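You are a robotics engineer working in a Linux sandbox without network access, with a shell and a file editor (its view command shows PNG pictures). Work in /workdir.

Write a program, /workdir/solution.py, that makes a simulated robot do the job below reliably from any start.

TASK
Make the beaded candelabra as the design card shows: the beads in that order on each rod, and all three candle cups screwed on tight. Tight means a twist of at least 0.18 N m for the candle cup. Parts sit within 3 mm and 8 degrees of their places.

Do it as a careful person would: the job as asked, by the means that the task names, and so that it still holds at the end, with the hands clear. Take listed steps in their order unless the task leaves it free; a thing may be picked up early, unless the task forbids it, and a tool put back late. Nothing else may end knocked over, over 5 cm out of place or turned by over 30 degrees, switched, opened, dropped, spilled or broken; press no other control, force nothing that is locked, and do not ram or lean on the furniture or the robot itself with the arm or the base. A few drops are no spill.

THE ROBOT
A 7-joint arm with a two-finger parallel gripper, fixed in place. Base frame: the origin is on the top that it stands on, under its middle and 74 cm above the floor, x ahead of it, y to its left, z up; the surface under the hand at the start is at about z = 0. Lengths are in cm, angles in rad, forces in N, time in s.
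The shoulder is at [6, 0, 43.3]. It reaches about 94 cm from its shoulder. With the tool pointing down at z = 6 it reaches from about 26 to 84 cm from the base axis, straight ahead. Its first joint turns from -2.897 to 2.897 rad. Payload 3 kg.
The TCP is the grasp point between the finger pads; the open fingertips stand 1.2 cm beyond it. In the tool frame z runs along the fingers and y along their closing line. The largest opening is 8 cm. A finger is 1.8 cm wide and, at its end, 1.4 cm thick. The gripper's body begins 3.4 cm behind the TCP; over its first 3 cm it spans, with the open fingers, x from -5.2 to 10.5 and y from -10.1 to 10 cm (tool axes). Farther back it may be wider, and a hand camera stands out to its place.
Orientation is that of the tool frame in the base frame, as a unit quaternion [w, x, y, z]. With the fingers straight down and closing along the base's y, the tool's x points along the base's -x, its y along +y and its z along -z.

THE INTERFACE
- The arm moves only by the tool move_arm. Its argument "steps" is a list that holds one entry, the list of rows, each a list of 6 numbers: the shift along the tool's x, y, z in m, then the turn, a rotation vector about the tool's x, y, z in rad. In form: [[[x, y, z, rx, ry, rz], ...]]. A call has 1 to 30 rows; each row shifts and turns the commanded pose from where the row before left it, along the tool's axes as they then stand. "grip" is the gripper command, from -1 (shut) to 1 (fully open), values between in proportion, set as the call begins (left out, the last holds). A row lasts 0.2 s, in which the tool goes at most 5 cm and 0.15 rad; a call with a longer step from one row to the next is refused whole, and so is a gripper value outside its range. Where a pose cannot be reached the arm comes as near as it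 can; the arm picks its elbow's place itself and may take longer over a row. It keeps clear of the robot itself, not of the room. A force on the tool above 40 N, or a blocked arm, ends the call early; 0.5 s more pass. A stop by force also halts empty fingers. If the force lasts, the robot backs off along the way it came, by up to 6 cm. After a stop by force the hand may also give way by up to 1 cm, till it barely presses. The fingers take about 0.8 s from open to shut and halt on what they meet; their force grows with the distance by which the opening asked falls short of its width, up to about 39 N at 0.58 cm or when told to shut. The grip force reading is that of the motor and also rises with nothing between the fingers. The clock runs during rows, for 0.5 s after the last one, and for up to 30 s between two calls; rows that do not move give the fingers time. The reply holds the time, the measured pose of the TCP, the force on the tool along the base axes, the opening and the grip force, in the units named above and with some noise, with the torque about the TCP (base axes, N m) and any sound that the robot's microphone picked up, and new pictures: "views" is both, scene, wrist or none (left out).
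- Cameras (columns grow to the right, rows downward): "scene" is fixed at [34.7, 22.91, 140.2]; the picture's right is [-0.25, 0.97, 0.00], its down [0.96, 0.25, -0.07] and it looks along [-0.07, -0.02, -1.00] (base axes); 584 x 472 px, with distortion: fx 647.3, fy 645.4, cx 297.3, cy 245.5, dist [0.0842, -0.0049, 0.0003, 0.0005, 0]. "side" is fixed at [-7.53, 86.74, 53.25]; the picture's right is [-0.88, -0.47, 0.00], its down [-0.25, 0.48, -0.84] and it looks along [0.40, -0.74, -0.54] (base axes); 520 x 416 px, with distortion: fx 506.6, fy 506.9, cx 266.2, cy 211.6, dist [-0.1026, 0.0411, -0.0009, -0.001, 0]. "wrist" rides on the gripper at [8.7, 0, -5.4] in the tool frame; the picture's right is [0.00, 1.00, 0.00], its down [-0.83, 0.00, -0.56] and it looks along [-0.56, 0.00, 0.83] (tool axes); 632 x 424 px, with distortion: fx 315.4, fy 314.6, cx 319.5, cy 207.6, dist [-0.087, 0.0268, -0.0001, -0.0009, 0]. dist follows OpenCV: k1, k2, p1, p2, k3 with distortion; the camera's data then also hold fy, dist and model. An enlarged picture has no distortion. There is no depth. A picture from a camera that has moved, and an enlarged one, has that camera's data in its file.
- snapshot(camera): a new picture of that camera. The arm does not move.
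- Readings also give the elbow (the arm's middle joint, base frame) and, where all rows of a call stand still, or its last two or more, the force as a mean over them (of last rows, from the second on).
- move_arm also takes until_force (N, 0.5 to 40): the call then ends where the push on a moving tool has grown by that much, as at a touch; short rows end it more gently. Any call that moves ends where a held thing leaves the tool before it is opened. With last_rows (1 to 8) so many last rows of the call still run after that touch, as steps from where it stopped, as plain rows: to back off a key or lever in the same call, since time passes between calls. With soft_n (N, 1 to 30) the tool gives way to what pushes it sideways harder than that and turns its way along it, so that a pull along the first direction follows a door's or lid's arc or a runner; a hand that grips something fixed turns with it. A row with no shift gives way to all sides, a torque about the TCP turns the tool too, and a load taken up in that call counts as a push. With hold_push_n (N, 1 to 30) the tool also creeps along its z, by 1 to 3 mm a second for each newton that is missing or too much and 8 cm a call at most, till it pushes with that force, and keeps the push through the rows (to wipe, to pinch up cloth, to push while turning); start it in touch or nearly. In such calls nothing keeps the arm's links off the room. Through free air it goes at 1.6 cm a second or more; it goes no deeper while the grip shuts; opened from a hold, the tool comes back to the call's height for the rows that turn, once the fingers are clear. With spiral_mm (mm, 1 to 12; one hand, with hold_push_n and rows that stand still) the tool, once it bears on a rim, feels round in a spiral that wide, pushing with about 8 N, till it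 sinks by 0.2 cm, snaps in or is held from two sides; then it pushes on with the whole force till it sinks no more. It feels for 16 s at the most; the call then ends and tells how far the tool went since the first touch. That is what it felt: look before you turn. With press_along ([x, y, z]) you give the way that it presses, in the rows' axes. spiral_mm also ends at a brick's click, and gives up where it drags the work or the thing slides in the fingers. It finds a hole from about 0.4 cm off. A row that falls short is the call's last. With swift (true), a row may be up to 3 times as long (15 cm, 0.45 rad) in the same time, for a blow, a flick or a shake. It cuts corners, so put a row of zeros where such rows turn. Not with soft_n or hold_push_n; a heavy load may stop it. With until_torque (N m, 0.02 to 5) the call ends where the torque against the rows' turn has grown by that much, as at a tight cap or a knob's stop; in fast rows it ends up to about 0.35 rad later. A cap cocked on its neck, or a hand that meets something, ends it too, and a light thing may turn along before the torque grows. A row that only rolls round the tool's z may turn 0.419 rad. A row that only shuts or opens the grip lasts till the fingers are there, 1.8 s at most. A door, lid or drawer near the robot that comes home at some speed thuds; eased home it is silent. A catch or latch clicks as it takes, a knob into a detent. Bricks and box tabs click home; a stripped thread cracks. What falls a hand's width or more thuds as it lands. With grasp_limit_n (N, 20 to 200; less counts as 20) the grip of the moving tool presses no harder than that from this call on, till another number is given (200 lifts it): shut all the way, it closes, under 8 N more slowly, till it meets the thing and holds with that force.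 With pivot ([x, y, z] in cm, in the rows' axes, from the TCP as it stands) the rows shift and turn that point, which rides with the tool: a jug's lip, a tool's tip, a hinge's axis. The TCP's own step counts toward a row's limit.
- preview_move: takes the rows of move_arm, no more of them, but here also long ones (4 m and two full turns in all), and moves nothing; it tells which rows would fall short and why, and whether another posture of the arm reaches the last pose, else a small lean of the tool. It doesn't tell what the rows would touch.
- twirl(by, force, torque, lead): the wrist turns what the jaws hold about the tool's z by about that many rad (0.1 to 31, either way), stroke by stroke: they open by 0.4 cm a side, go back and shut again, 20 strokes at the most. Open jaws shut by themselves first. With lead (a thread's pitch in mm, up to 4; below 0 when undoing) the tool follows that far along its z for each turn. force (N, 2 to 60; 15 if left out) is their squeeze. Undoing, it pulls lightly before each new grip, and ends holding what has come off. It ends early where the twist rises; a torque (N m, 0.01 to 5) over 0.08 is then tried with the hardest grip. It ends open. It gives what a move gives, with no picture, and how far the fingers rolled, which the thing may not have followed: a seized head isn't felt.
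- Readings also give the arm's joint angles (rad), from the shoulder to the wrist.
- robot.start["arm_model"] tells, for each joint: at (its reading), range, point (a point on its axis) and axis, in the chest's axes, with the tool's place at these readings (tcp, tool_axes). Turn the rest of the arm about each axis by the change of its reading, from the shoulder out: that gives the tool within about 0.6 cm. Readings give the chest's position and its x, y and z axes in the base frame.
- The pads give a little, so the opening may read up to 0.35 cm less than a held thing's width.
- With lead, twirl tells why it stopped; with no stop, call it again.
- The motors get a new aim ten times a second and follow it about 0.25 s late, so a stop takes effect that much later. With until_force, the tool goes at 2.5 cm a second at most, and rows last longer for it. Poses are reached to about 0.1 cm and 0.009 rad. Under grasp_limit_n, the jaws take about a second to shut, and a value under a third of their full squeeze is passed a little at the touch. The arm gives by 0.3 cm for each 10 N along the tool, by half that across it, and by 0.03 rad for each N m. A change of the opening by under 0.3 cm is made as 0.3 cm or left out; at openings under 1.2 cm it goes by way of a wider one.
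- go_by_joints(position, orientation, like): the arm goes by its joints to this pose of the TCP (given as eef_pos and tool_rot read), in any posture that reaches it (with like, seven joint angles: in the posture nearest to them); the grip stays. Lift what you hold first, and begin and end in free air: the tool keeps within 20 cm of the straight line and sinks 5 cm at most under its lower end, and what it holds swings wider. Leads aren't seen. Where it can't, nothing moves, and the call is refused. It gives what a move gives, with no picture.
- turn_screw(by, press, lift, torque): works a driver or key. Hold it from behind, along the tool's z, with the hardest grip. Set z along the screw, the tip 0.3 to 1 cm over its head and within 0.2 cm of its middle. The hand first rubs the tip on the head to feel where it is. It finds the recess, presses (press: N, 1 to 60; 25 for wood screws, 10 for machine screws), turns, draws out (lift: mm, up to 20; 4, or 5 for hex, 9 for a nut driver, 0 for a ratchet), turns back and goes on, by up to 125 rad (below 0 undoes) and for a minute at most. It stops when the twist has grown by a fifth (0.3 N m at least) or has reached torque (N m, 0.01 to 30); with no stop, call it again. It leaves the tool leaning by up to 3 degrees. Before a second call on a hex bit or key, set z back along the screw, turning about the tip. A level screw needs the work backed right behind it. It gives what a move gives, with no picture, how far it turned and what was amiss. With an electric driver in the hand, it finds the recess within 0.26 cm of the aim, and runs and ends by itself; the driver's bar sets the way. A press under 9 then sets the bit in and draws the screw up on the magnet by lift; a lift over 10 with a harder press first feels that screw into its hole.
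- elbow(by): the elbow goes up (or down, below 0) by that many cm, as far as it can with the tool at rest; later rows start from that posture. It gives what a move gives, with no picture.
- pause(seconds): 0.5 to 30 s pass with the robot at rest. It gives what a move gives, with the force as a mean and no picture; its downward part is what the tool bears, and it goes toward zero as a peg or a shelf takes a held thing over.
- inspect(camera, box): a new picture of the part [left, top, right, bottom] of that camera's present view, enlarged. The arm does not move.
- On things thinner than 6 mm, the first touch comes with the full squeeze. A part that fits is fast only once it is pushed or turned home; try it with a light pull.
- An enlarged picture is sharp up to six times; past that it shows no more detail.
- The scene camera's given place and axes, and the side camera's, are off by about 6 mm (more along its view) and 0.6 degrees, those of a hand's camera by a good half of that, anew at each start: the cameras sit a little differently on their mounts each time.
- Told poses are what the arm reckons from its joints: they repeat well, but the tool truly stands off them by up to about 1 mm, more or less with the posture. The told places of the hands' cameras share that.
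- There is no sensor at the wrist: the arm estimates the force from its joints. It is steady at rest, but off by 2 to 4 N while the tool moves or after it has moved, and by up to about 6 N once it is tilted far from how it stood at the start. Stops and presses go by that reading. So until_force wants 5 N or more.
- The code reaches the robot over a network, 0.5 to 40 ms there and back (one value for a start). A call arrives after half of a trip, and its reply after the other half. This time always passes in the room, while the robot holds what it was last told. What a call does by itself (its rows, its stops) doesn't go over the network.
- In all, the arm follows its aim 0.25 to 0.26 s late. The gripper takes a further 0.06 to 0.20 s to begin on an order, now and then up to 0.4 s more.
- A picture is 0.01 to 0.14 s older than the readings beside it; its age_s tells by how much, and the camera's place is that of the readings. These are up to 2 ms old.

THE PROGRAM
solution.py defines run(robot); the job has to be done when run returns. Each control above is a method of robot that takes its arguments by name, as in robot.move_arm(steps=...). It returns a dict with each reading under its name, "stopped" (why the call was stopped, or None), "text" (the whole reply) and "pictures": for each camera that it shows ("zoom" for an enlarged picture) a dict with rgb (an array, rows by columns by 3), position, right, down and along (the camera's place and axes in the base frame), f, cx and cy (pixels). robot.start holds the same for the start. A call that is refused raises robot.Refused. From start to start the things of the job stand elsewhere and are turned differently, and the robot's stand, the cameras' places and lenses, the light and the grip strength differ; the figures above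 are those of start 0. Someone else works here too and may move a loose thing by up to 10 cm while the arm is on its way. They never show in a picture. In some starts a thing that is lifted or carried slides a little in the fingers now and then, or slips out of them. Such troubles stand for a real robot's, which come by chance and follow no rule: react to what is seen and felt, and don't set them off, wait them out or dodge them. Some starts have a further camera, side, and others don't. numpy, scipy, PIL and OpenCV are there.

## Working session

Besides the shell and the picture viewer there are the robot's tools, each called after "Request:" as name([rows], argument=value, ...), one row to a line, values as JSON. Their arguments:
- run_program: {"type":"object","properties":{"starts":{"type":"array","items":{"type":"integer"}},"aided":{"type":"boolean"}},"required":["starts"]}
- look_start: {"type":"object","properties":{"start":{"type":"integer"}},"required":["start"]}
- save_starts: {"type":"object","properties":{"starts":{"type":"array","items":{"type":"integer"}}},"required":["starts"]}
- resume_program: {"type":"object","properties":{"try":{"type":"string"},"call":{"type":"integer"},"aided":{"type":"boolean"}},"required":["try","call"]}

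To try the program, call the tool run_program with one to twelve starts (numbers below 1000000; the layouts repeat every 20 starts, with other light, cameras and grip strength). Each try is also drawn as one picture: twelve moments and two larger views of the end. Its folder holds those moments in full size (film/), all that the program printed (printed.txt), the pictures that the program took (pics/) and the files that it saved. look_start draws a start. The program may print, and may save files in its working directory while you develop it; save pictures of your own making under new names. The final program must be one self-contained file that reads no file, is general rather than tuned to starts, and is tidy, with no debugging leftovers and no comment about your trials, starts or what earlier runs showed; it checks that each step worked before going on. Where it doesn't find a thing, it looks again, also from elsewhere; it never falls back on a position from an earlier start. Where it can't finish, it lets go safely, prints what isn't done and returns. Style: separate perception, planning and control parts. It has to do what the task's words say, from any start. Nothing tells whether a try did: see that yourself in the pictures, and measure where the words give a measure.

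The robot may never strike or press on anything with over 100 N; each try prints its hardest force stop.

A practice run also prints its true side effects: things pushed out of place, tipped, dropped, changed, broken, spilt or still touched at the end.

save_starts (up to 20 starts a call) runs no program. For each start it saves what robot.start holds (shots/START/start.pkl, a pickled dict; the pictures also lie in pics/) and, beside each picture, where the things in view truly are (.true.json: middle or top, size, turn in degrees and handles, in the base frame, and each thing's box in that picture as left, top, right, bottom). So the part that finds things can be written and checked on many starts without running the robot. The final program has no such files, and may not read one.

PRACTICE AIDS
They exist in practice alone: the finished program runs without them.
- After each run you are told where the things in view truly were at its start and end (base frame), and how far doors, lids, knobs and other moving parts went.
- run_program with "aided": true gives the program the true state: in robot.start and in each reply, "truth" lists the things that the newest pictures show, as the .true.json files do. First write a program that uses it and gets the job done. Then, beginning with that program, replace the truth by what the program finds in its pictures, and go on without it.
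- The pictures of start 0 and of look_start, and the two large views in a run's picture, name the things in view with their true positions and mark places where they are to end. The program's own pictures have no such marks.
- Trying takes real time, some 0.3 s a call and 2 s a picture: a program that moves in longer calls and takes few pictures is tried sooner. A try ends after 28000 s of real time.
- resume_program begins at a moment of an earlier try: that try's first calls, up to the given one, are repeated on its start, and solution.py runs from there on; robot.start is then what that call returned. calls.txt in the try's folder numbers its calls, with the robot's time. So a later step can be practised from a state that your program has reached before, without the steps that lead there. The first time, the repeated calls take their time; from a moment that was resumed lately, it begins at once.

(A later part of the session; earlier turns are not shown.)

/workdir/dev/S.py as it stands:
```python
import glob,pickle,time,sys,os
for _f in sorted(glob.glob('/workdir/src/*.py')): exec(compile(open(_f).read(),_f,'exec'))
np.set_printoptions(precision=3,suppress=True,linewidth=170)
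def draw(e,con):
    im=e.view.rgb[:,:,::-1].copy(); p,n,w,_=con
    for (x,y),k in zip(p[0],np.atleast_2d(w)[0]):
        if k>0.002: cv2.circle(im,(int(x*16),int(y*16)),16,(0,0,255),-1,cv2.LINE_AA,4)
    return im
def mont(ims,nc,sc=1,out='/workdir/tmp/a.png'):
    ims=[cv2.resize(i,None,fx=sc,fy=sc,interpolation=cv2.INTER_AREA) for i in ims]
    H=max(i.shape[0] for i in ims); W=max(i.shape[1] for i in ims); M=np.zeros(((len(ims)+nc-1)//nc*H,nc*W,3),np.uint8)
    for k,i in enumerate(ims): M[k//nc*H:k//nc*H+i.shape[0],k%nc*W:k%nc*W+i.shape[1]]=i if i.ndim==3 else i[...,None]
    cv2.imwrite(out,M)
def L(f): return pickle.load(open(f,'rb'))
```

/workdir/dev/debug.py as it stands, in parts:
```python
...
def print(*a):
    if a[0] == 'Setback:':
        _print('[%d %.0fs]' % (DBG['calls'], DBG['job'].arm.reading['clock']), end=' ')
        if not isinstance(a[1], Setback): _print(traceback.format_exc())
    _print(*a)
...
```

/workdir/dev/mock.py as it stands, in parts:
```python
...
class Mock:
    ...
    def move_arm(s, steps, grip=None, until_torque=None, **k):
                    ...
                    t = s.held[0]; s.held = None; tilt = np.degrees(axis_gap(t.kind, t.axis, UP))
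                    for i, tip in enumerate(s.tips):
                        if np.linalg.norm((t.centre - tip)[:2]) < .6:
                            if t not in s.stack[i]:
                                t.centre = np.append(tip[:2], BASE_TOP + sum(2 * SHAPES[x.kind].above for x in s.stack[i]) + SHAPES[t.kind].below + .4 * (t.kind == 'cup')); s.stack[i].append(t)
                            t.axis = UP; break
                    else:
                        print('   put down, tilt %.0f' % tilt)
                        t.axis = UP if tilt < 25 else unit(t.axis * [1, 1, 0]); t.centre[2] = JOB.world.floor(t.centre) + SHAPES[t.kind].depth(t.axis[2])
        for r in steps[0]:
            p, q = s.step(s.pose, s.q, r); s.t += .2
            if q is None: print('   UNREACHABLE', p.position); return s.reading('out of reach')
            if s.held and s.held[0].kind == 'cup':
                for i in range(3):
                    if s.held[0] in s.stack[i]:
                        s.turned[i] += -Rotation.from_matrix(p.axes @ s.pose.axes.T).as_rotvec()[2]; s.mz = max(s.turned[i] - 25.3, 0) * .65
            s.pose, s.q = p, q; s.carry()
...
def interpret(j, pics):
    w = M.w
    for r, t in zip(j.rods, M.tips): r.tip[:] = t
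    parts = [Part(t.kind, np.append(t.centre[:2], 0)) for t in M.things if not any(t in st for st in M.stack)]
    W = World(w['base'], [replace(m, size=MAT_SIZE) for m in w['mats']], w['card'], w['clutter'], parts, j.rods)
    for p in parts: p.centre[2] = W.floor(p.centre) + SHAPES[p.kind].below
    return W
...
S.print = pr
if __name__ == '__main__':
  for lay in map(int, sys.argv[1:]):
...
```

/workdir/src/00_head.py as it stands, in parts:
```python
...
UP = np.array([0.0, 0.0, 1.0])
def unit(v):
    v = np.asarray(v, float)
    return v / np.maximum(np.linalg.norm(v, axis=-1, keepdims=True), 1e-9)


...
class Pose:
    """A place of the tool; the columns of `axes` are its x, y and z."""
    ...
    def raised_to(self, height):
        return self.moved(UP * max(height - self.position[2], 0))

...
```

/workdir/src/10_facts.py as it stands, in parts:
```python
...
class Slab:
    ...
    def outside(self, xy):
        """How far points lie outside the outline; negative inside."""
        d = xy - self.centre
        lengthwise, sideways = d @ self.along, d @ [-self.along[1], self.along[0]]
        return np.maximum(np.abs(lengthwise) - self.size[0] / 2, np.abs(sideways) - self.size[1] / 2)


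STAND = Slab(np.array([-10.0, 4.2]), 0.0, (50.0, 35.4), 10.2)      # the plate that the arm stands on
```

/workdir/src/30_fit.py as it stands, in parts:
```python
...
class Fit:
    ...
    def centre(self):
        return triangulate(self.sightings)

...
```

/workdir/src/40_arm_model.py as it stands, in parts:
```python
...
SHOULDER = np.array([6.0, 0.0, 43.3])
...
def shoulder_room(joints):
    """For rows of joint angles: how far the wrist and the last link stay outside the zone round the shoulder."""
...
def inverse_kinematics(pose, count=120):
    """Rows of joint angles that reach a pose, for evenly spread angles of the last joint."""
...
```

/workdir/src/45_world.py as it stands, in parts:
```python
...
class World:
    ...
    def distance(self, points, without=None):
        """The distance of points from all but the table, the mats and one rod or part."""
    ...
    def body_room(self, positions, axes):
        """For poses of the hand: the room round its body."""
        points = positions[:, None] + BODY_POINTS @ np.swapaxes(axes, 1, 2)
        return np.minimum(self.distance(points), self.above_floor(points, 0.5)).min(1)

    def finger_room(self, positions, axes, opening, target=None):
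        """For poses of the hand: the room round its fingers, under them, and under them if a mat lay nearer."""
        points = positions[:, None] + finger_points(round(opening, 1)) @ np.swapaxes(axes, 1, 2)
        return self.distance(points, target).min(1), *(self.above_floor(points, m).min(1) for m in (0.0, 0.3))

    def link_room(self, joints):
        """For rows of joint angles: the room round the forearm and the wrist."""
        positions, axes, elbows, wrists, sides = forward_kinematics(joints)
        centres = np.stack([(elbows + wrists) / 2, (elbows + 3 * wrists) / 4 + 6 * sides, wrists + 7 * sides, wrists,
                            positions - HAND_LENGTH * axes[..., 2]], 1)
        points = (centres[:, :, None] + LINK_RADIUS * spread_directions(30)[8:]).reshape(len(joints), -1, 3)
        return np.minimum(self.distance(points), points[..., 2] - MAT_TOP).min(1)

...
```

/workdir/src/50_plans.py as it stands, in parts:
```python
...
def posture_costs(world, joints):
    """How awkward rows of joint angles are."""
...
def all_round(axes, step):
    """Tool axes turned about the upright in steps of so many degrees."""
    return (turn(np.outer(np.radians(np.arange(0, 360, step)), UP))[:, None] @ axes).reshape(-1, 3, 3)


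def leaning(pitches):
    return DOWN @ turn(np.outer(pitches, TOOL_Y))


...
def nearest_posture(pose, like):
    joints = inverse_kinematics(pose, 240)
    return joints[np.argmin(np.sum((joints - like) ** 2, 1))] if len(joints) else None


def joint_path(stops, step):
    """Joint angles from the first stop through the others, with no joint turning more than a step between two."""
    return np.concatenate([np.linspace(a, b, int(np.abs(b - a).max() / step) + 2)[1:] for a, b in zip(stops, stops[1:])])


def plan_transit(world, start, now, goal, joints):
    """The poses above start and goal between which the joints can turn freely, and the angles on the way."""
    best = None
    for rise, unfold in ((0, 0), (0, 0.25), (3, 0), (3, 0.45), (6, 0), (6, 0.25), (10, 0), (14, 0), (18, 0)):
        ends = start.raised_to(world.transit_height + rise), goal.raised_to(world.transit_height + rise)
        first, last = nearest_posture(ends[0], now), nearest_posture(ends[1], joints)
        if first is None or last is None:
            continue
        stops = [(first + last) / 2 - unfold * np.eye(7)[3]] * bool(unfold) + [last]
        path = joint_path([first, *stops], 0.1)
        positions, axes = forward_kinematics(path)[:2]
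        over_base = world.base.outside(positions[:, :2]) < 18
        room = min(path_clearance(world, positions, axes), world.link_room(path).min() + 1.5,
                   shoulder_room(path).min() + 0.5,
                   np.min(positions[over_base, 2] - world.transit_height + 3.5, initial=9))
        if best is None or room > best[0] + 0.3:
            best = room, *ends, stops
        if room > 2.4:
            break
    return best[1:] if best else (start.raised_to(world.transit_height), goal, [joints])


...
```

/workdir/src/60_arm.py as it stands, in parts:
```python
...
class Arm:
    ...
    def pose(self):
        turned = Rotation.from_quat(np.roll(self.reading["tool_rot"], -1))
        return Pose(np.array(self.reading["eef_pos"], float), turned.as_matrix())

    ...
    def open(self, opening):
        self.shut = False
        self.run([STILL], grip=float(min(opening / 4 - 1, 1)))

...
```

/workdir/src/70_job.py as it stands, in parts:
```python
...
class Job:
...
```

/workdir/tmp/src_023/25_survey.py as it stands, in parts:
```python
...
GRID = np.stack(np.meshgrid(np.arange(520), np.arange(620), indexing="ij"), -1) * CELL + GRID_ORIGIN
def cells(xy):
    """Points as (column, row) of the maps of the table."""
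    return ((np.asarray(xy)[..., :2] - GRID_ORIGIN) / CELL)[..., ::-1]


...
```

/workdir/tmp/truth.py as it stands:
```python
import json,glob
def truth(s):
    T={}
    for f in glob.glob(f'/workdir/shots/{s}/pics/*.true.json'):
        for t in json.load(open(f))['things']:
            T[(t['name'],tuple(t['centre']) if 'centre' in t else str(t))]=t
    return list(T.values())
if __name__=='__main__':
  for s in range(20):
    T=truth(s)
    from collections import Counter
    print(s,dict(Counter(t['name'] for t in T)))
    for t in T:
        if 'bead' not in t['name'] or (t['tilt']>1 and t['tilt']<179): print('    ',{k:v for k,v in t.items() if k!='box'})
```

```bash
cd /workdir && cat dev/showw.py; python3 - <<'E'
import sys; sys.path.insert(0,'dev')
from S import *
ims=[]
for s in (2,4):
    w=L(f'tmp/w{s}.pkl'); im=w['ortho'][:,:,::-1].copy(); c=w['clutter']
    im[c>0]=(im[c>0]*.5+np.array([0,0,127])).astype(np.uint8)
    for p in w['parts']: cv2.circle(im,tuple(int(v) for v in cells(p.centre)),7,(255,255,255),1)
    im[STAND.outside(GRID)<0]//=2
    ims.append(im[::-1,::-1].copy())
mont(ims,2,1.3)
E
```

```text
from S import *
def pic(s):
    d=L(f'/workdir/tmp/w{s}.pkl'); o=d['ortho'][:,:,::-1].copy(); c=d['clutter']
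    h=cv2.applyColorMap((c*9).astype(np.uint8),cv2.COLORMAP_JET); o[c>0]=(0.45*o[c>0]+0.55*h[c>0]).astype(np.uint8)
    for p in d['parts']: cv2.circle(o,tuple(int(v) for v in cells(p.centre)),8,(255,255,255),1)
    if d['card']:
        m=d['card'].covers(GRID)&~d['card'].covers(GRID,-d['card'].top/d['card'].slope)
        cv2.drawContours(o,cv2.findContours(m.astype(np.uint8),0,1)[0],-1,(0,0,255),1)
    o=np.ascontiguousarray(o[80:460,120:600][::-1,::-1]); cv2.putText(o,str(s),(5,20),0,.7,(255,255,255),2); return o
mont([pic(int(s)) for s in sys.argv[1:]],3,float(os.environ.get('SC',1)))
```

View /workdir/tmp/a.png

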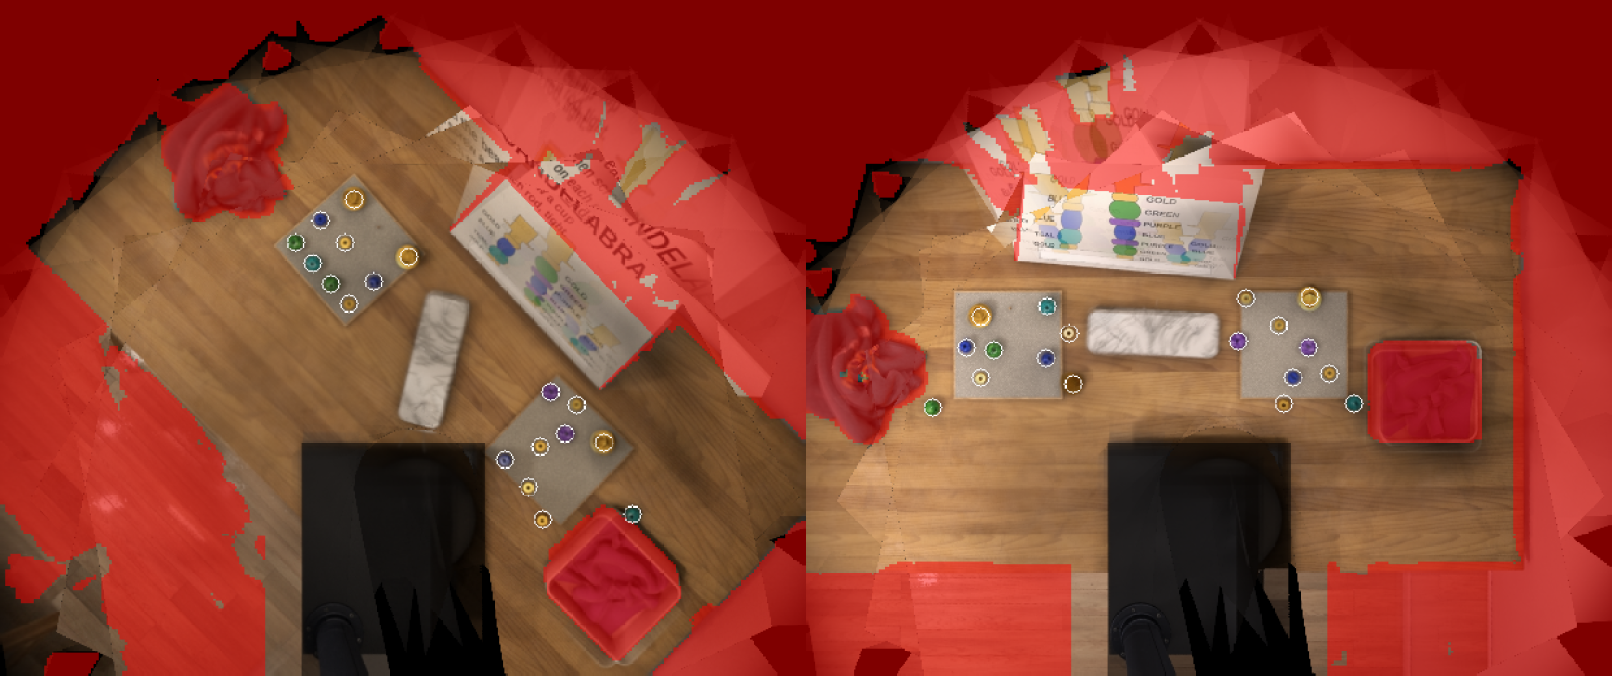

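```bash
cd /workdir && python3 - <<'E'
import re
s=open('dev/mock.py').read()
s=s.replace("t.axis = UP if tilt < 25 else unit(t.axis * [1, 1, 0]);","t.axis = UP if tilt < 25 else t.axis * np.sign(t.axis[2] + 1e-9) if t.kind in ('teal', 'green') else unit(t.axis * [1, 1, 0] + 1e-3 * UP) if t.kind == 'blue' and tilt > 35 else UP;")
open('dev/mock.py','w').write(s)
E
cd dev; cat > t13.py <<'E'
from mock import *
import mock
M=mock.M=Mock(2); j=mock.JOB=Job(M); w=j.world=interpret(j,None)
for p in w.parts: print(p.kind,p.centre, np.linalg.norm(p.centre[:2]-SHOULDER[:2]).round(1))
p=min(w.parts,key=lambda p:np.linalg.norm(p.centre[:2]-[0,-24])); print(p)
axes=all_round(leaning(np.radians(np.arange(-40,41,10))),15)
pos=p.centre-axes@[0,0,.85]
fr=w.finger_room(pos,axes,3.2,p); br=w.body_room(pos,axes)
for i in range(len(axes)):
    if fr[0][i]>0.08 and fr[1][i]>0.08 and br[i]>-.5:
        P=Pose(pos[i],axes[i]); A=axes[i]; q=inverse_kinematics(P); qh=inverse_kinematics(P.raised_to(19.1))
        print('yaw %.0f pitch %.0f'%tuple(np.degrees([np.arctan2(-A[0,1],A[1,1]),np.arcsin(A[2,0])])),'fr %.2f %.2f br %.2f'%(fr[0][i],fr[1][i],br[i]),len(q),len(qh), *( ('link %.1f sh %.1f'%(w.link_room(q).max(),shoulder_room(q).max()),'cost %.1f'%posture_costs(w,q).min()) if len(q) else ()), *(('high sh %.1f cost %.1f'%(shoulder_room(qh).max(),posture_costs(w,qh).min()),) if len(qh) else ()))
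E
python3 t13.py; grep -n "fetch\|Setback" ../runs/023_start22/printed.txt | cut -c1-140 | head -40
```

```text
purple [ 24.5  -26.     1.35] 31.9
gold [41.5  12.75  1.25] 37.7
gold [ 14.   -24.     1.25] 25.3
gold [ 22.   -31.     1.25] 34.9
cup [ 14.75 -36.25   3.1 ] 37.3
gold [  6.25 -21.75   1.25] 21.8
gold [53.25 13.5   1.25] 49.1
green [45.25 16.25  2.05] 42.5
teal [49.25 19.75  2.05] 47.5
gold [  0.   -24.5    0.45] 25.2
green [53.25 23.    2.05] 52.6
cup [50.5   1.25  3.1 ] 44.5
blue [57.5  18.25  2.1 ] 54.6
blue [45.75  8.    2.1 ] 40.5
cup [61.5  11.75  3.1 ] 56.7
purple [ 16.5  -28.75   1.35] 30.6
teal [  1.   -41.75   1.25] 42.0
blue [ 11.5  -17.25   2.1 ] 18.1
Part(kind='gold', centre=array([  0.  , -24.5 ,   0.45]), score=1.0, axis=array([0., 0., 1.]))
2:[75 54s] ==== fetch gold
18:[122 122s] ==== fetch teal
34:[163 168s] ==== fetch blue
50:[205 216s] ==== fetch gold
66:[248 264s] ==== fetch gold
88:[283 298s] Setback: there is no way to grip the gold part
90:[358 353s] ==== fetch gold
104:[390 406s] Setback: the hand was stopped on its way: stopped in row 3: the arm was blocked (arm near the robot's body); the commanded po
110:[480 497s] ==== fetch gold
130:[527 560s] Setback: the gold part has left the fingers
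133:[606 628s] ==== fetch gold
163:[677 719s] Setback: there is no way to reach the second outer rod
176:[774 814s] ==== fetch gold
205:[849 916s] Setback: there is no way to reach the second outer rod
210:[939 1005s] ==== fetch gold
233:[991 1068s] ==== fetch teal
276:[1107 1242s] Setback: there is no way to reach the second outer rod
292:[1228 1366s] ==== fetch teal
321:[1302 1461s] Setback: there is no way to reach the second outer rod
337:[1423 1588s] ==== fetch teal
366:[1493 1677s] Setback: there is no way to reach the second outer rod
382:[1613 1802s] ==== fetch teal
411:[1686 1897s] Setback: there is no way to reach the second outer rod
427:[1807 2020s] ==== fetch teal
456:[1880 2114s] Setback: there is no way to reach the second outer rod
472:[2001 2237s] ==== fetch teal
501:[2074 2332s] Setback: there is no way to reach the second outer rod
523:[2201 2464s] ==== fetch teal
550:[2268 2548s] ==== fetch blue
566:[2309 2611s] Setback: there is no way to reach the second outer rod
582:[2429 2735s] ==== fetch blue
611:[2506 2839s] Setback: there is no way to reach the second outer rod
633:[2635 2971s] ==== fetch blue
662:[2705 3059s] Setback: there is no way to reach the second outer rod
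678:[2826 3184s] ==== fetch blue
707:[2904 3292s] Setback: there is no way to reach the second outer rod
723:[3025 3416s] ==== fetch blue
752:[3103 3524s] Setback: there is no way to reach the second outer rod
768:[3223 3647s] ==== fetch blue
797:[3297 3742s] Setback: there is no way to reach the second outer rod
```

```bash
cd /workdir/dev; cat > t13.py <<'E'
from mock import *
import mock
M=mock.M=Mock(2); j=mock.JOB=Job(M); w=j.world=interpret(j,None)
p=min(w.parts,key=lambda p:np.linalg.norm(p.centre[:2]-[0,-24])); print(p,[m.outside(p.centre[:2]) for m in w.mats],w.mats, w.distance(p.centre[None]+np.arange(0,14,2)[:,None]*UP,p))
for pitch in (-20,-10,0,10,20):
  axes=all_round(leaning(np.radians([pitch])),15)
  pos=p.centre-axes@[0,0,.95]
  fr=w.finger_room(pos,axes,3.2,p); br=w.body_room(pos,axes)
  print(pitch); print(' bes',fr[0].round(1)); print(' bel',fr[1].round(2)); print(' body',br.round(1))
  print(' ik  ',np.array([min(posture_costs(w,q).min(),99) if len(q:=inverse_kinematics(Pose(a,b))) else -1 for a,b in zip(pos,axes)]).round(0))
print([t for t in truth(2) if abs(t['centre'][1]+24)<2])
E
python3 t13.py
```

```text
Part(kind='gold', centre=array([  0.  , -24.5 ,   0.45]), score=1.0, axis=array([0., 0., 1.])) [np.float64(1.2621731645063576), np.float64(52.93047087030147)] [Slab(centre=array([ 13.331, -27.56 ]), yaw=np.float64(0.8095500797417856), size=(21.0, 21.0), top=0.8, score=np.float32(0.8062684)), Slab(centre=array([51.839, 12.638]), yaw=np.float64(0.7247576265509003), size=(21.0, 21.0), top=0.8, score=np.float32(0.7479713))] [4. 4. 4. 4. 4. 4. 4.]
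-20
 bes [0.3 1.  1.8 2.4 1.4 0.9 0.8 0.5 0.5 0.9 1.1 1.4 2.1 2.7 3.3 3.4 2.6 1.7 1.4 1.4 1.2 0.9 0.5 0.5]
 bel [-0.85 -0.85 -0.85 -0.85 -0.85 -0.85 -0.85 -0.85 -0.85 -0.05 -0.85 -0.85 -0.85 -0.85 -0.85 -0.85 -0.85 -0.85 -0.85 -0.64 -0.23 -0.05 -0.23 -0.44]
 body [-6.7 -5.1 -6.8 -9.  -8.8 -6.3 -5.5 -6.5 -6.1 -5.  -5.  -4.2 -2.1 -0.4 -0.9 -0.5 -2.2 -3.3 -3.3 -3.3 -4.9 -5.  -5.6 -6.5]
 ik   [99. 99. 99. 99. 99. 99. 99. 99. 99.  3.  1.  0.  1.  1.  1.  2.  2.  2.  2.  2.  3.  3.  3. 99.]
-10
 bes [0.9 1.6 2.5 3.  2.3 1.4 0.9 0.9 0.8 0.9 1.  1.1 1.6 2.7 3.3 3.9 3.  2.1 1.6 1.1 1.1 0.9 0.9 0.8]
 bel [-0.7  -0.7  -0.7  -0.7  -0.7  -0.7  -0.7  -0.7  -0.7   0.1  -0.7  -0.7  -0.7  -0.7  -0.7  -0.7  -0.7  -0.7  -0.7  -0.6  -0.39  0.1  -0.39 -0.49]
 body [-5.6 -3.8 -6.6 -7.8 -7.8 -6.  -4.  -5.8 -5.8 -5.  -5.2 -4.7 -3.1 -0.9 -0.2  0.4 -1.2 -2.  -2.3 -3.7 -5.2 -5.  -5.6 -6. ]
 ik   [99. 99. 99. 99. 99. 99. 99. 99. 99. 99.  2.  2.  1.  1.  1.  1.  1.  1.  1.  2.  2.  3.  3. 99.]
0
 bes [1.4 2.3 3.1 3.9 2.8 1.9 1.4 1.3 1.  1.  1.  1.  1.4 2.3 3.1 3.9 2.8 1.9 1.4 1.3 1.  1.  1.  1. ]
 bel [-0.55 -0.55 -0.55 -0.55 -0.55 -0.55 -0.55 -0.55 -0.55  0.25 -0.55 -0.55 -0.55 -0.55 -0.55 -0.55 -0.55 -0.55 -0.55 -0.55 -0.55  0.25 -0.55 -0.55]
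 body [-3.9 -3.7 -6.  -6.4 -6.4 -5.5 -3.  -4.4 -5.2 -4.9 -5.2 -5.1 -3.9 -2.  -0.3 -0.5 -0.2 -0.8 -2.8 -4.4 -5.2 -4.9 -5.2 -5.1]
 ik   [3. 3. 3. 3. 3. 3. 3. 3. 3. 3. 3. 3. 3. 3. 3. 3. 3. 3. 3. 3. 3. 3. 3. 3.]
10
 bes [1.6 2.7 3.3 3.9 3.  2.1 1.6 1.1 1.1 0.9 0.9 0.8 0.9 1.6 2.5 3.  2.3 1.4 0.9 0.9 0.8 0.9 1.  1.1]
 bel [-0.7  -0.7  -0.7  -0.7  -0.7  -0.7  -0.7  -0.6  -0.39  0.1  -0.39 -0.49 -0.7  -0.7  -0.7  -0.7  -0.7  -0.7  -0.7  -0.7  -0.7   0.1  -0.7  -0.7 ]
 body [-3.1 -3.2 -5.2 -5.2 -5.3 -4.5 -2.4 -3.7 -5.2 -5.  -5.6 -6.  -5.6 -4.6 -2.8 -2.7 -2.8 -2.5 -3.4 -5.8 -5.8 -5.  -5.2 -4.7]
 ik   [ 1.  2.  2.  2.  2.  1.  1.  2.  2.  3.  3. 99. 99. 99. 99. 99. 99. 99. 99. 99. 99. 99.  2.  2.]
20
 bes [2.1 2.7 3.3 3.4 2.6 1.7 1.4 1.4 1.2 0.9 0.5 0.5 0.3 1.  1.8 2.4 1.4 0.9 0.8 0.5 0.5 0.9 1.1 1.4]
 bel [-0.85 -0.85 -0.85 -0.85 -0.85 -0.85 -0.85 -0.64 -0.23 -0.05 -0.23 -0.44 -0.85 -0.85 -0.85 -0.85 -0.85 -0.85 -0.85 -0.85 -0.85 -0.05 -0.85 -0.85]
 body [-2.1 -2.5 -3.9 -3.8 -3.9 -3.3 -2.3 -2.9 -4.9 -5.  -5.6 -6.5 -6.7 -6.3 -5.  -4.2 -4.  -4.2 -4.6 -6.5 -6.1 -5.  -5.  -4.2]
 ik   [ 1.  2.  2.  2.  2.  2.  2.  2.  3.  3.  3. 99. 99. 99. 99. 99. 99. 99. 99. 99. 99.  3.  1.  0.]
[{'name': 'spacer bead', 'centre': [-0.1, -24.5, 0.5], 'size': [2.3, 2.3, 0.9], 'yaw': 25.0, 'tilt': 0, 'foot_top_z': [0.0, 0.9], 'box': [147, 335, 158, 346]}, {'name': 'spacer bead', 'centre': [14.2, -24.0, 1.3], 'size': [2.3, 2.3, 0.9], 'yaw': 171.0, 'tilt': 0, 'foot_top_z': [0.8, 1.7], 'box': [212, 342, 223, 353]}]
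```

```bash
cd /workdir/; python3 - <<'E'
import sys; sys.path.insert(0,'dev')
from S import *
w=L(f'tmp/w2.pkl'); im=w['ortho'][:,:,::-1].copy(); c=w['clutter']
a,b=cells(np.array([-22,-48])).astype(int),cells(np.array([25,-8])).astype(int)
o=im[a[1]:b[1],a[0]:b[0]][::-1,::-1]; h=cv2.applyColorMap((c*12).astype(np.uint8),cv2.COLORMAP_JET)[a[1]:b[1],a[0]:b[0]][::-1,::-1]
mont([cv2.resize(o,None,fx=4,fy=4),cv2.resize(h,None,fx=4,fy=4,interpolation=0)],2)
print(np.unique(c[a[1]:b[1],a[0]:b[0]],return_counts=True))
E
```

```text
(array([ 0.,  1.,  2.,  3.,  4.,  5.,  6.,  7.,  8.,  9., 10., 11., 12., 13., 14., 15., 16., 17., 18., 19., 20., 21., 22., 23., 24., 25., 26., 27.], dtype=float32), array([23052,    96,   144,   124,   224,   180,   200,   500,   448,   512,   472,   460,   400,   404,   308,   352,   268,   260,   168,   176,   156,   204,   236,
         204,   172,   116,    92,   152]))
```

View /workdir/tmp/a.png

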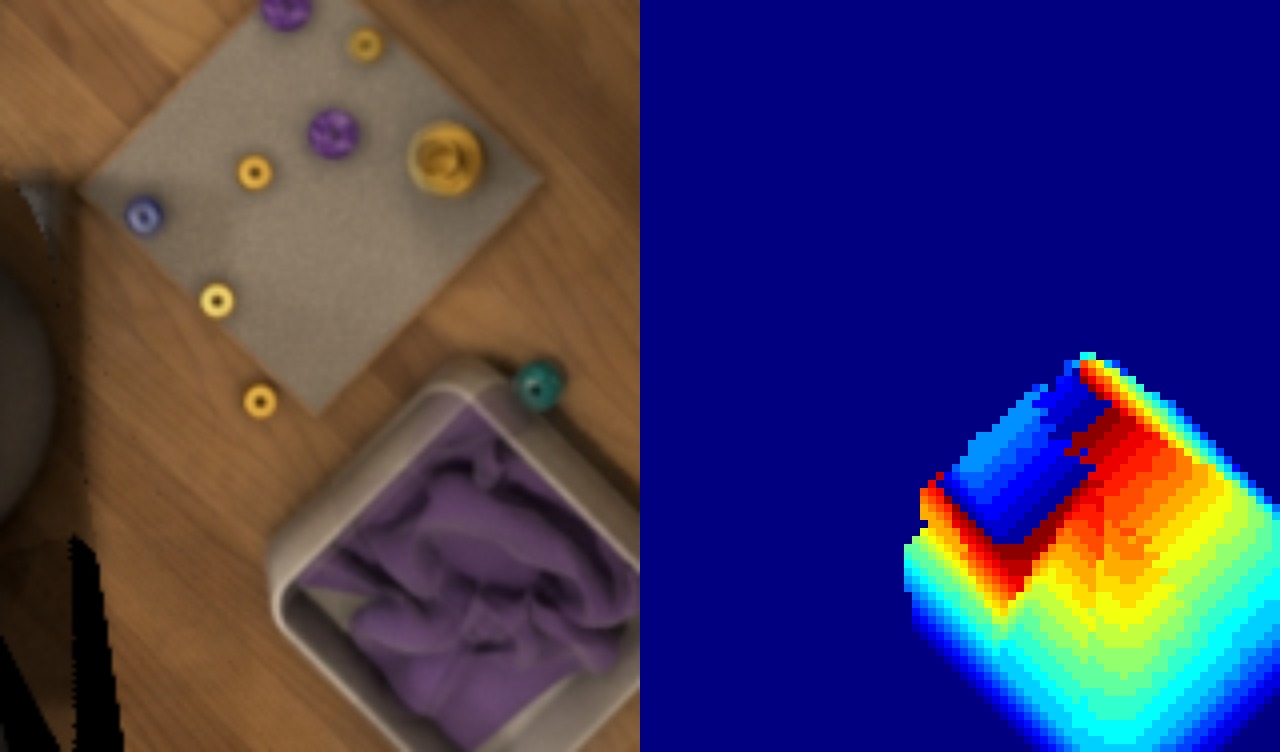

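```bash
cd /workdir && cat dev/ed.py && python3 - <<'E'
import sys; sys.path.insert(0,'dev')
from ed import *
s=open('src/50_plans.py').read()
s=s.replace('''    return np.concatenate([np.linspace(a, b, int(np.abs(b - a).max() / step) + 2)[1:] for a, b in zip(stops, stops[1:])])
''','''    legs = zip(stops, stops[1:])
    return np.concatenate([np.linspace(a, b, int(np.abs(b - a).max() / step) + 2)[1:] for a, b in legs])


def posture_above(pose, joints, height):
    """The joint angles after a straight rise to a height, or None if the arm cannot follow all the way."""
    for level in np.append(np.arange(pose.position[2], height, 3.0)[1:], height):
        joints = nearest_posture(pose.raised_to(level), joints)
        if joints is None or shoulder_room(joints[None])[0] < -0.5:
            return None
    return joints
''')
s=s.replace('''        ends = start.raised_to(world.transit_height + rise), goal.raised_to(world.transit_height + rise)
        first, last = nearest_posture(ends[0], now), nearest_posture(ends[1], joints)
        if first is None or last is None:
            continue
''','''        height = world.transit_height + rise
        first, last = posture_above(start, now, height), posture_above(goal, joints, height)
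        if first is None or last is None:
            continue
''')
s=s.replace("best = room, *ends, stops","best = room, start.raised_to(height), goal.raised_to(height), stops")
open('src/50_plans.py','w').write(s)
s=open('dev/mock.py').read()
s=s.replace("if __name__ == '__main__':","S.MOST_SETBACKS = 4\nif __name__ == '__main__':")
open('dev/mock.py','w').write(s)
E
cd dev; export OMP_NUM_THREADS=1 OPENBLAS_NUM_THREADS=1; (timeout 1500 python3 mock.py 0 1 3 4 5 6 7 8 9 10 > ../tmp/ma.txt 2>&1 &) ; timeout 1500 python3 mock.py 11 12 13 14 15 16 17 18 19 > ../tmp/mb.txt 2>&1; sleep 30; cat ../tmp/ma.txt ../tmp/mb.txt | cut -c1-150 | awk '/===/{delete seen} !/plan_grasp/ || !(seen[substr($0,1,28)]++)'
```

```text
def sub(p,a,b):
    p='/workdir/src/'+p+'.py' if '/' not in p else p
    s=open(p).read(); assert s.count(a)==1,(p,s.count(a),a); open(p,'w').write(s.replace(a,b))
def between(p,a,b,new):
    p='/workdir/src/'+p+'.py' if '/' not in p else p
    s=open(p).read(); i=s.index(a); j=s.index(b,i) if b else len(s); open(p,'w').write(s[:i]+new+s[j:])
=== layout 0
   plan_grasp [32.  -1.   1.5] yaw 97 pitch 0 roll -0 cost 15.2 [ 0.8  0.3 -1.   2.7 -2.6 -0.4  0.7] 0.2s
   plan_set_down [ 39.9 -11.3   2.4] yaw 75 pitch 5 roll 0 cost 10.3 [-0.4  0.   0.1  2.8 -0.3  0.3 -1.3] 0.1s
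   put down, tilt 90
   plan_grasp [ 40.  -10.6   2.8] yaw -105 pitch -25 roll 5 cost 11.1 [ 1.5  0.7 -1.3  2.8  0.7  0.3  1.4] 0.1s
   put down, tilt 17
   plan_grasp [ 22.2 -21.8   1.5] yaw 10 pitch 25 roll 0 cost 11.5 [-0.3 -0.1 -0.5  2.9 -0.7  0.7 -0.4] 1.8s
   plan_grasp [ 21.7 -21.7   1.7] yaw 0 pitch 0 roll 0 cost 8.3 [-0.1  0.3 -1.   2.6 -2.5 -0.4  1.5] 1.8s
0 left [] calls 1276 sim 1453 cpu 25 [26. 26. 26.]
=== layout 1
   plan_grasp [33.8 -2.8  1.9] yaw 94 pitch -5 roll 5 cost 13.8 [-0.5 -0.1  0.5  3.   0.4  0.4 -2.1] 0.2s
   plan_set_down [ 40.  -23.    2.7] yaw -0 pitch 0 roll 0 cost 10.0 [-0.5  0.1 -0.1  2.7  0.   0.3 -0.6] 0.0s
   put down, tilt 90
   plan_grasp [ 40.  -23.    2.3] yaw 0 pitch 0 roll 0 cost 9.5 [-0.5  0.1 -0.1  2.7  0.   0.3 -0.6] 0.1s
   plan_set_down [ 40.  -23.    2.3] yaw -0 pitch 0 roll 0 cost 9.4 [-0.7  0.1  0.1  2.7 -0.   0.3 -0.6] 0.1s
   put down, tilt 90
   plan_set_down [ 40.  -23.    2.3] yaw -0 pitch 0 roll 0 cost 9.4 [-0.7  0.1  0.1  2.7 -0.   0.3 -0.6] 0.1s
   put down, tilt 90
   plan_set_down [ 40.  -23.    2.3] yaw -0 pitch 0 roll 0 cost 9.4 [-0.7  0.1  0.1  2.7 -0.   0.3 -0.6] 0.1s
   put down, tilt 90
   plan_set_down [ 40.  -23.    2.3] yaw -0 pitch 0 roll 0 cost 9.4 [-0.7  0.1  0.1  2.7 -0.   0.3 -0.6] 0.1s
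   put down, tilt 90
Setback: the blue part cannot be held so that it goes on the first outer rod
   plan_grasp NONE
   plan_grasp [22.6 -9.2  1.9] yaw 164 pitch 0 roll -12 cost 9.7 [-0.8  0.1 -0.1  2.8 -2.6 -0.4 -1.1] 0.1s
   plan_grasp [22.5 -9.   1.8] yaw 168 pitch -0 roll -9 cost 9.7 [-0.5  0.1 -0.3  2.8 -2.7 -0.4 -1.1] 0.1s
   plan_set_down [ 40.  -23.    2.3] yaw -0 pitch 0 roll 0 cost 9.3 [-0.7  0.1  0.1  2.7 -0.   0.3 -0.6] 0.1s
   put down, tilt 90
   plan_set_down [ 40.  -23.    2.3] yaw -0 pitch 0 roll 0 cost 9.3 [-0.7  0.1  0.1  2.7 -0.   0.3 -0.6] 0.1s
   put down, tilt 90
   plan_set_down [ 40.  -23.    2.3] yaw -0 pitch 0 roll 0 cost 9.3 [-0.7  0.1  0.1  2.7 -0.   0.3 -0.6] 0.1s
   put down, tilt 90
   plan_set_down [ 40.  -23.    2.3] yaw -0 pitch 0 roll 0 cost 9.3 [-0.7  0.1  0.1  2.7 -0.   0.3 -0.6] 0.1s
   put down, tilt 90
   plan_set_down [ 40.  -23.    2.3] yaw -0 pitch 0 roll 0 cost 9.3 [-0.7  0.1  0.1  2.7 -0.   0.3 -0.6] 0.1s
   put down, tilt 90
Setback: the blue part cannot be held so that it goes on the middle rod
   plan_grasp [ 40.1 -22.6   2.8] yaw -90 pitch -25 roll -5 cost 11.0 [ 0.9  0.5 -1.2  2.8  0.   0.1  1.3] 0.1s
   put down, tilt 12
1 left [] calls 1565 sim 1759 cpu 19 [26. 26. 26.]
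=== layout 3
   plan_grasp [ 22.  -35.9   1.5] yaw -100 pitch -20 roll 0 cost 9.8 [-0.1  0.2 -1.   2.9 -0.  -0.   0.7] 1.3s
   plan_grasp [ 22.  -35.5   1.9] yaw 92 pitch 45 roll 0 cost 21.5 [-0.9  0.1 -0.2  2.8 -2.5  0.5 -0.2] 0.5s
   plan_set_down [ 28.2 -28.3   2.7] yaw -105 pitch -10 roll 0 cost 10.2 [-0.6  0.  -0.4  2.9 -0.7  0.2  1.5] 0.1s
   put down, tilt 89
3 left [] calls 1222 sim 1371 cpu 17 [26. 26. 26.]
=== layout 4
   plan_grasp [ 22.3 -24.8   1.6] yaw -95 pitch -20 roll 0 cost 9.9 [ 0.5  0.3 -1.   2.8  2.2 -0.1 -1. ] 0.9s
   plan_grasp [34.2 -3.3  1.6] yaw -90 pitch 35 roll 0 cost 8.2 [-0.8 -0.1  0.6  2.9  0.9  0.7  0.4] 0.5s
   plan_grasp [21.1 55.1  2. ] yaw 44 pitch -25 roll 0 cost 12.7 [ 1.9  0.5 -0.6  2.4 -0.  -0.   0.7] 0.6s
   plan_set_down [27.5 44.7  2.8] yaw 30 pitch -25 roll 0 cost 12.6 [ 2.   0.4 -0.8  2.6 -0.  -0.1  0.8] 0.1s
   put down, tilt 53
4 left [] calls 1248 sim 1415 cpu 19 [26. 26. 26.]
=== layout 5
5 left [] calls 1187 sim 1328 cpu 14 [26. 26. 26.]
=== layout 6
   plan_grasp [ 30.5 -26.9   2.5] yaw 84 pitch 50 roll 0 cost 24.5 [ 0.2  0.1 -0.8  2.8 -1.8  0.7 -0.3] 1.0s
   plan_set_down [ 44.2 -31.2   2.5] yaw -45 pitch 45 roll 0 cost 11.2 [-0.7  0.7  0.   1.8  0.   1.5  0.1] 0.1s
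   put down, tilt 86
   plan_grasp [ 44.1 -31.    1.9] yaw -5 pitch 50 roll 0 cost 9.1 [-0.6  0.7  0.   1.8 -0.4  1.5 -0.3] 0.1s
6 left [] calls 1230 sim 1379 cpu 16 [26. 26. 26.]
=== layout 7
   plan_grasp [ 28.1 -26.7   1.9] yaw 80 pitch 45 roll 0 cost 16.6 [ 0.5  0.1 -1.2  2.8 -1.8  0.6 -0.3] 2.6s
   plan_grasp [ 28.1 -26.4   1.9] yaw 85 pitch 45 roll 0 cost 17.9 [-0.1  0.  -0.6  2.9 -1.9  0.6 -0.3] 2.4s
   plan_set_down [ 43.9 -28.9   2.4] yaw 150 pitch -12 roll 0 cost 10.9 [-0.8  0.3  0.2  2.3 -0.1  0.7 -3.2] 0.1s
   put down, tilt 89
   plan_grasp [ 44.3 -29.4   2.2] yaw -55 pitch 55 roll 0 cost 11.0 [-0.7  0.7  0.   1.7  0.2  1.7  0.2] 0.2s
   plan_grasp [ 21.7 -17.8   1.5] yaw 10 pitch 30 roll 0 cost 10.1 [-0.3 -0.1 -0.4  3.  -0.6  0.8 -0.3] 0.3s
7 left [] calls 1231 sim 1381 cpu 20 [26. 26. 26.]
=== layout 8
   plan_grasp [35.8 28.4  2. ] yaw 45 pitch -5 roll 5 cost 13.8 [ 0.5  0.1  0.3  2.7  0.3  0.2 -0.3] 0.2s
   plan_set_down [38. 17.  2.] yaw 90 pitch 0 roll 0 cost 10.3 [ 0.7  0.  -0.2  2.8  0.   0.3 -1.1] 0.1s
   put down, tilt 90
   plan_grasp [38.  17.   1.5] yaw -0 pitch -0 roll 0 cost 12.5 [ 0.4  0.   0.   2.8 -0.   0.3  0.5] 0.2s
   plan_set_down [38.  17.   1.5] yaw 90 pitch 0 roll 0 cost 10.1 [ 0.7  0.  -0.2  2.8  0.   0.3 -1.1] 0.1s
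   put down, tilt 90
   plan_set_down [38.  17.   1.5] yaw 90 pitch 0 roll 0 cost 10.1 [ 0.7  0.  -0.2  2.8  0.   0.3 -1.1] 0.1s
   put down, tilt 90
   plan_set_down [38.  17.   1.5] yaw 90 pitch 0 roll 0 cost 10.1 [ 0.7  0.  -0.2  2.8  0.   0.3 -1.1] 0.1s
   put down, tilt 90
   plan_set_down [38.  17.   1.5] yaw 90 pitch 0 roll 0 cost 10.1 [ 0.7  0.  -0.2  2.8  0.   0.3 -1.1] 0.1s
   put down, tilt 90
Setback: the blue part cannot be held so that it goes on the second outer rod
   plan_set_down [38.  17.   1.5] yaw 180 pitch 2 roll 0 cost 10.3 [ 0.7  0.  -0.2  2.9 -0.1  0.2 -2.6] 0.1s
   put down, tilt 90
   plan_set_down [38.  17.   1.5] yaw -0 pitch -2 roll 0 cost 10.2 [ 0.3  0.   0.2  2.9 -0.1  0.2  0.6] 0.1s
   put down, tilt 90
   plan_set_down [38.  17.   1.5] yaw -0 pitch -2 roll 0 cost 10.2 [ 0.3  0.   0.2  2.9 -0.1  0.2  0.6] 0.1s
   put down, tilt 90
   plan_set_down [38.  17.   1.5] yaw -0 pitch -2 roll 0 cost 10.2 [ 0.3  0.   0.2  2.9 -0.1  0.2  0.6] 0.1s
   put down, tilt 90
   plan_set_down [38.  17.   1.5] yaw -0 pitch -2 roll 0 cost 10.2 [ 0.3  0.   0.2  2.9 -0.1  0.2  0.6] 0.1s
   put down, tilt 90
Setback: the blue part cannot be held so that it goes on the second outer rod
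   plan_set_down [38.  17.   1.5] yaw 180 pitch 2 roll 0 cost 10.1 [ 0.7  0.  -0.2  2.9 -0.1  0.2 -2.6] 0.1s
   put down, tilt 90
   plan_set_down [38.  17.   1.5] yaw 180 pitch 2 roll 0 cost 10.1 [ 0.7  0.  -0.2  2.9 -0.1  0.2 -2.6] 0.1s
   put down, tilt 90
   plan_set_down [38.  17.   1.5] yaw 180 pitch 2 roll 0 cost 10.1 [ 0.7  0.  -0.2  2.9 -0.1  0.2 -2.6] 0.1s
   put down, tilt 90
   plan_set_down [38.  17.   1.5] yaw 180 pitch 2 roll 0 cost 10.1 [ 0.7  0.  -0.2  2.9 -0.1  0.2 -2.6] 0.1s
   put down, tilt 90
   plan_set_down [38.  17.   1.5] yaw 180 pitch 2 roll 0 cost 10.1 [ 0.7  0.  -0.2  2.9 -0.1  0.2 -2.6] 0.1s
   put down, tilt 90
Setback: the blue part cannot be held so that it goes on the second outer rod
   plan_set_down [38.  17.   1.5] yaw -90 pitch 5 roll 0 cost 10.8 [0.2 0.  0.3 2.9 0.3 0.2 1.8] 0.1s
   put down, tilt 90
   plan_set_down [38.  17.   1.5] yaw -90 pitch 5 roll 0 cost 10.8 [0.2 0.  0.3 2.9 0.3 0.2 1.8] 0.1s
   put down, tilt 90
   plan_set_down [38.  17.   1.5] yaw -90 pitch 5 roll 0 cost 10.8 [0.2 0.  0.3 2.9 0.3 0.2 1.8] 0.1s
   put down, tilt 90
   plan_set_down [38.  17.   1.5] yaw -90 pitch 5 roll 0 cost 10.8 [0.2 0.  0.3 2.9 0.3 0.2 1.8] 0.1s
   put down, tilt 90
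   plan_set_down [38.  17.   1.5] yaw -90 pitch 5 roll 0 cost 10.8 [0.2 0.  0.3 2.9 0.3 0.2 1.8] 0.1s
   put down, tilt 90
Setback: the blue part cannot be held so that it goes on the second outer rod
8 left ['the cup of the first outer rod is not on', 'the middle rod lacks the beads gold, green, purple, blue, purple, green, gold', 'the cup of the m
=== layout 9
=== layout 11
   plan_grasp [35.2 -3.4  1.6] yaw -90 pitch 40 roll 0 cost 17.1 [ 0.5  0.  -0.8  2.8  1.   0.9  0.3] 0.7s
11 left [] calls 1201 sim 1338 cpu 13 [26. 26. 26.]
=== layout 12
   plan_grasp [20.6 -6.9  2.2] yaw 165 pitch -10 roll 0 cost 8.8 [-1.3  0.2  1.1  2.8  2.7 -0.4  0.5] 0.5s
12 left [] calls 1206 sim 1362 cpu 19 [26. 26. 26.]
=== layout 13
   plan_grasp NONE
Setback: there is no way to grip the purple part
   UNREACHABLE [26.563 -5.313 24.733]
Setback: there is no way to grip the purple part
   UNREACHABLE [26.563 -5.313 24.733]
Setback: there is no way to grip the purple part
   UNREACHABLE [26.563 -5.313 24.733]
Setback: there is no way to grip the purple part
   UNREACHABLE [26.563 -5.313 24.733]
13 left ['the cup of the first outer rod is not on', 'the middle rod lacks the beads purple, green, gold', 'the cup of the middle rod is not on', 'the
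=== layout 14
   plan_grasp NONE
   plan_grasp [ 22.2 -22.7   1.9] yaw 18 pitch 5 roll -10 cost 11.8 [ 0.3  0.3 -1.2  2.7 -2.5 -0.3  1.3] 1.4s
14 left [] calls 1199 sim 1348 cpu 21 [26. 26. 26.]
=== layout 15
   plan_grasp [23.  33.9  2.2] yaw -68 pitch 30 roll -5 cost 8.9 [-0.4  0.5  1.4  2.9  0.7 -0.   1.4] 0.2s
   plan_grasp [-1.2 30.1  1.8] yaw -111 pitch -10 roll -0 cost 12.8 [ 1.6 -0.1  0.2  2.9  0.3  0.4 -2.8] 0.2s
   plan_set_down [-0.  36.9  2.6] yaw 75 pitch -5 roll 0 cost 9.5 [ 1.8  0.1 -0.1  2.8 -0.2  0.2  0.6] 0.1s
   put down, tilt 90
   plan_grasp [ 0.  37.1  2.4] yaw 75 pitch -25 roll -0 cost 12.6 [ 2.6  0.3 -0.9  2.6 -2.6 -0.  -3.2] 0.2s
   put down, tilt 20
   plan_grasp [19.8 47.7  2.2] yaw -176 pitch 30 roll 0 cost 11.8 [ 1.5  0.3 -0.2  2.4 -1.   0.5 -0.9] 0.5s
   plan_set_down [18.4 36.6  2.9] yaw -45 pitch 42 roll 0 cost 13.7 [0.9 0.1 0.1 2.7 1.5 0.7 0.4] 0.2s
   put down, tilt 48
   UNREACHABLE [25.224 14.669 27.367]
15 left [] calls 1321 sim 1505 cpu 26 [26. 26. 26.]
=== layout 16
   plan_grasp NONE
   plan_grasp [26.4 29.6  1.8] yaw 96 pitch -5 roll -6 cost 9.0 [ 1.5  0.1 -0.3  2.9  1.   0.  -1.5] 0.2s
   plan_grasp [25.2 56.3  1.9] yaw -125 pitch 45 roll 0 cost 16.4 [ 1.1  0.5  0.1  2.1 -2.4  0.3 -0.6] 2.6s
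   plan_grasp [25.2 56.3  2.1] yaw -125 pitch 45 roll 0 cost 18.1 [ 1.1  0.5  0.1  2.1 -2.4  0.3 -0.6] 2.0s
   plan_set_down [25.7 45.   3.1] yaw -0 pitch -20 roll 0 cost 10.2 [ 2.1  0.4 -0.9  2.5 -0.   0.3  1.4] 0.1s
   put down, tilt 89
   plan_grasp [25.8 44.8  2.8] yaw 38 pitch -25 roll 0 cost 9.3 [ 2.   0.4 -0.7  2.6 -0.  -0.2  0.7] 0.1s
   put down, tilt 17
   plan_grasp [ 33.2 -24.9   1.5] yaw -90 pitch -20 roll 0 cost 10.9 [ 0.7  0.2 -1.3  2.9 -0.   0.   1. ] 0.8s
   plan_grasp [ 33.2 -24.6   2. ] yaw 94 pitch 40 roll -3 cost 24.3 [-0.3  0.1 -0.3  2.8 -2.   0.5 -0.3] 0.3s
   put down, tilt 21
16 left [] calls 1309 sim 1490 cpu 27 [26. 26. 26.]
=== layout 17
Traceback (most recent call last):
  File "/workdir/dev/mock.py", line 128, in <module>
    M = Mock(lay); JOB = Job(M); JOB.work(); JOB.let_go()
  File "/workdir/dev/mock.py", line 16, in __init__
    t = min(T, key=lambda t: np.linalg.norm(np.array(t['centre'][:2]) - p.centre[:2])); c = p.centre.copy(); ax = UP.copy()
ValueError: min() iterable argument is empty
```

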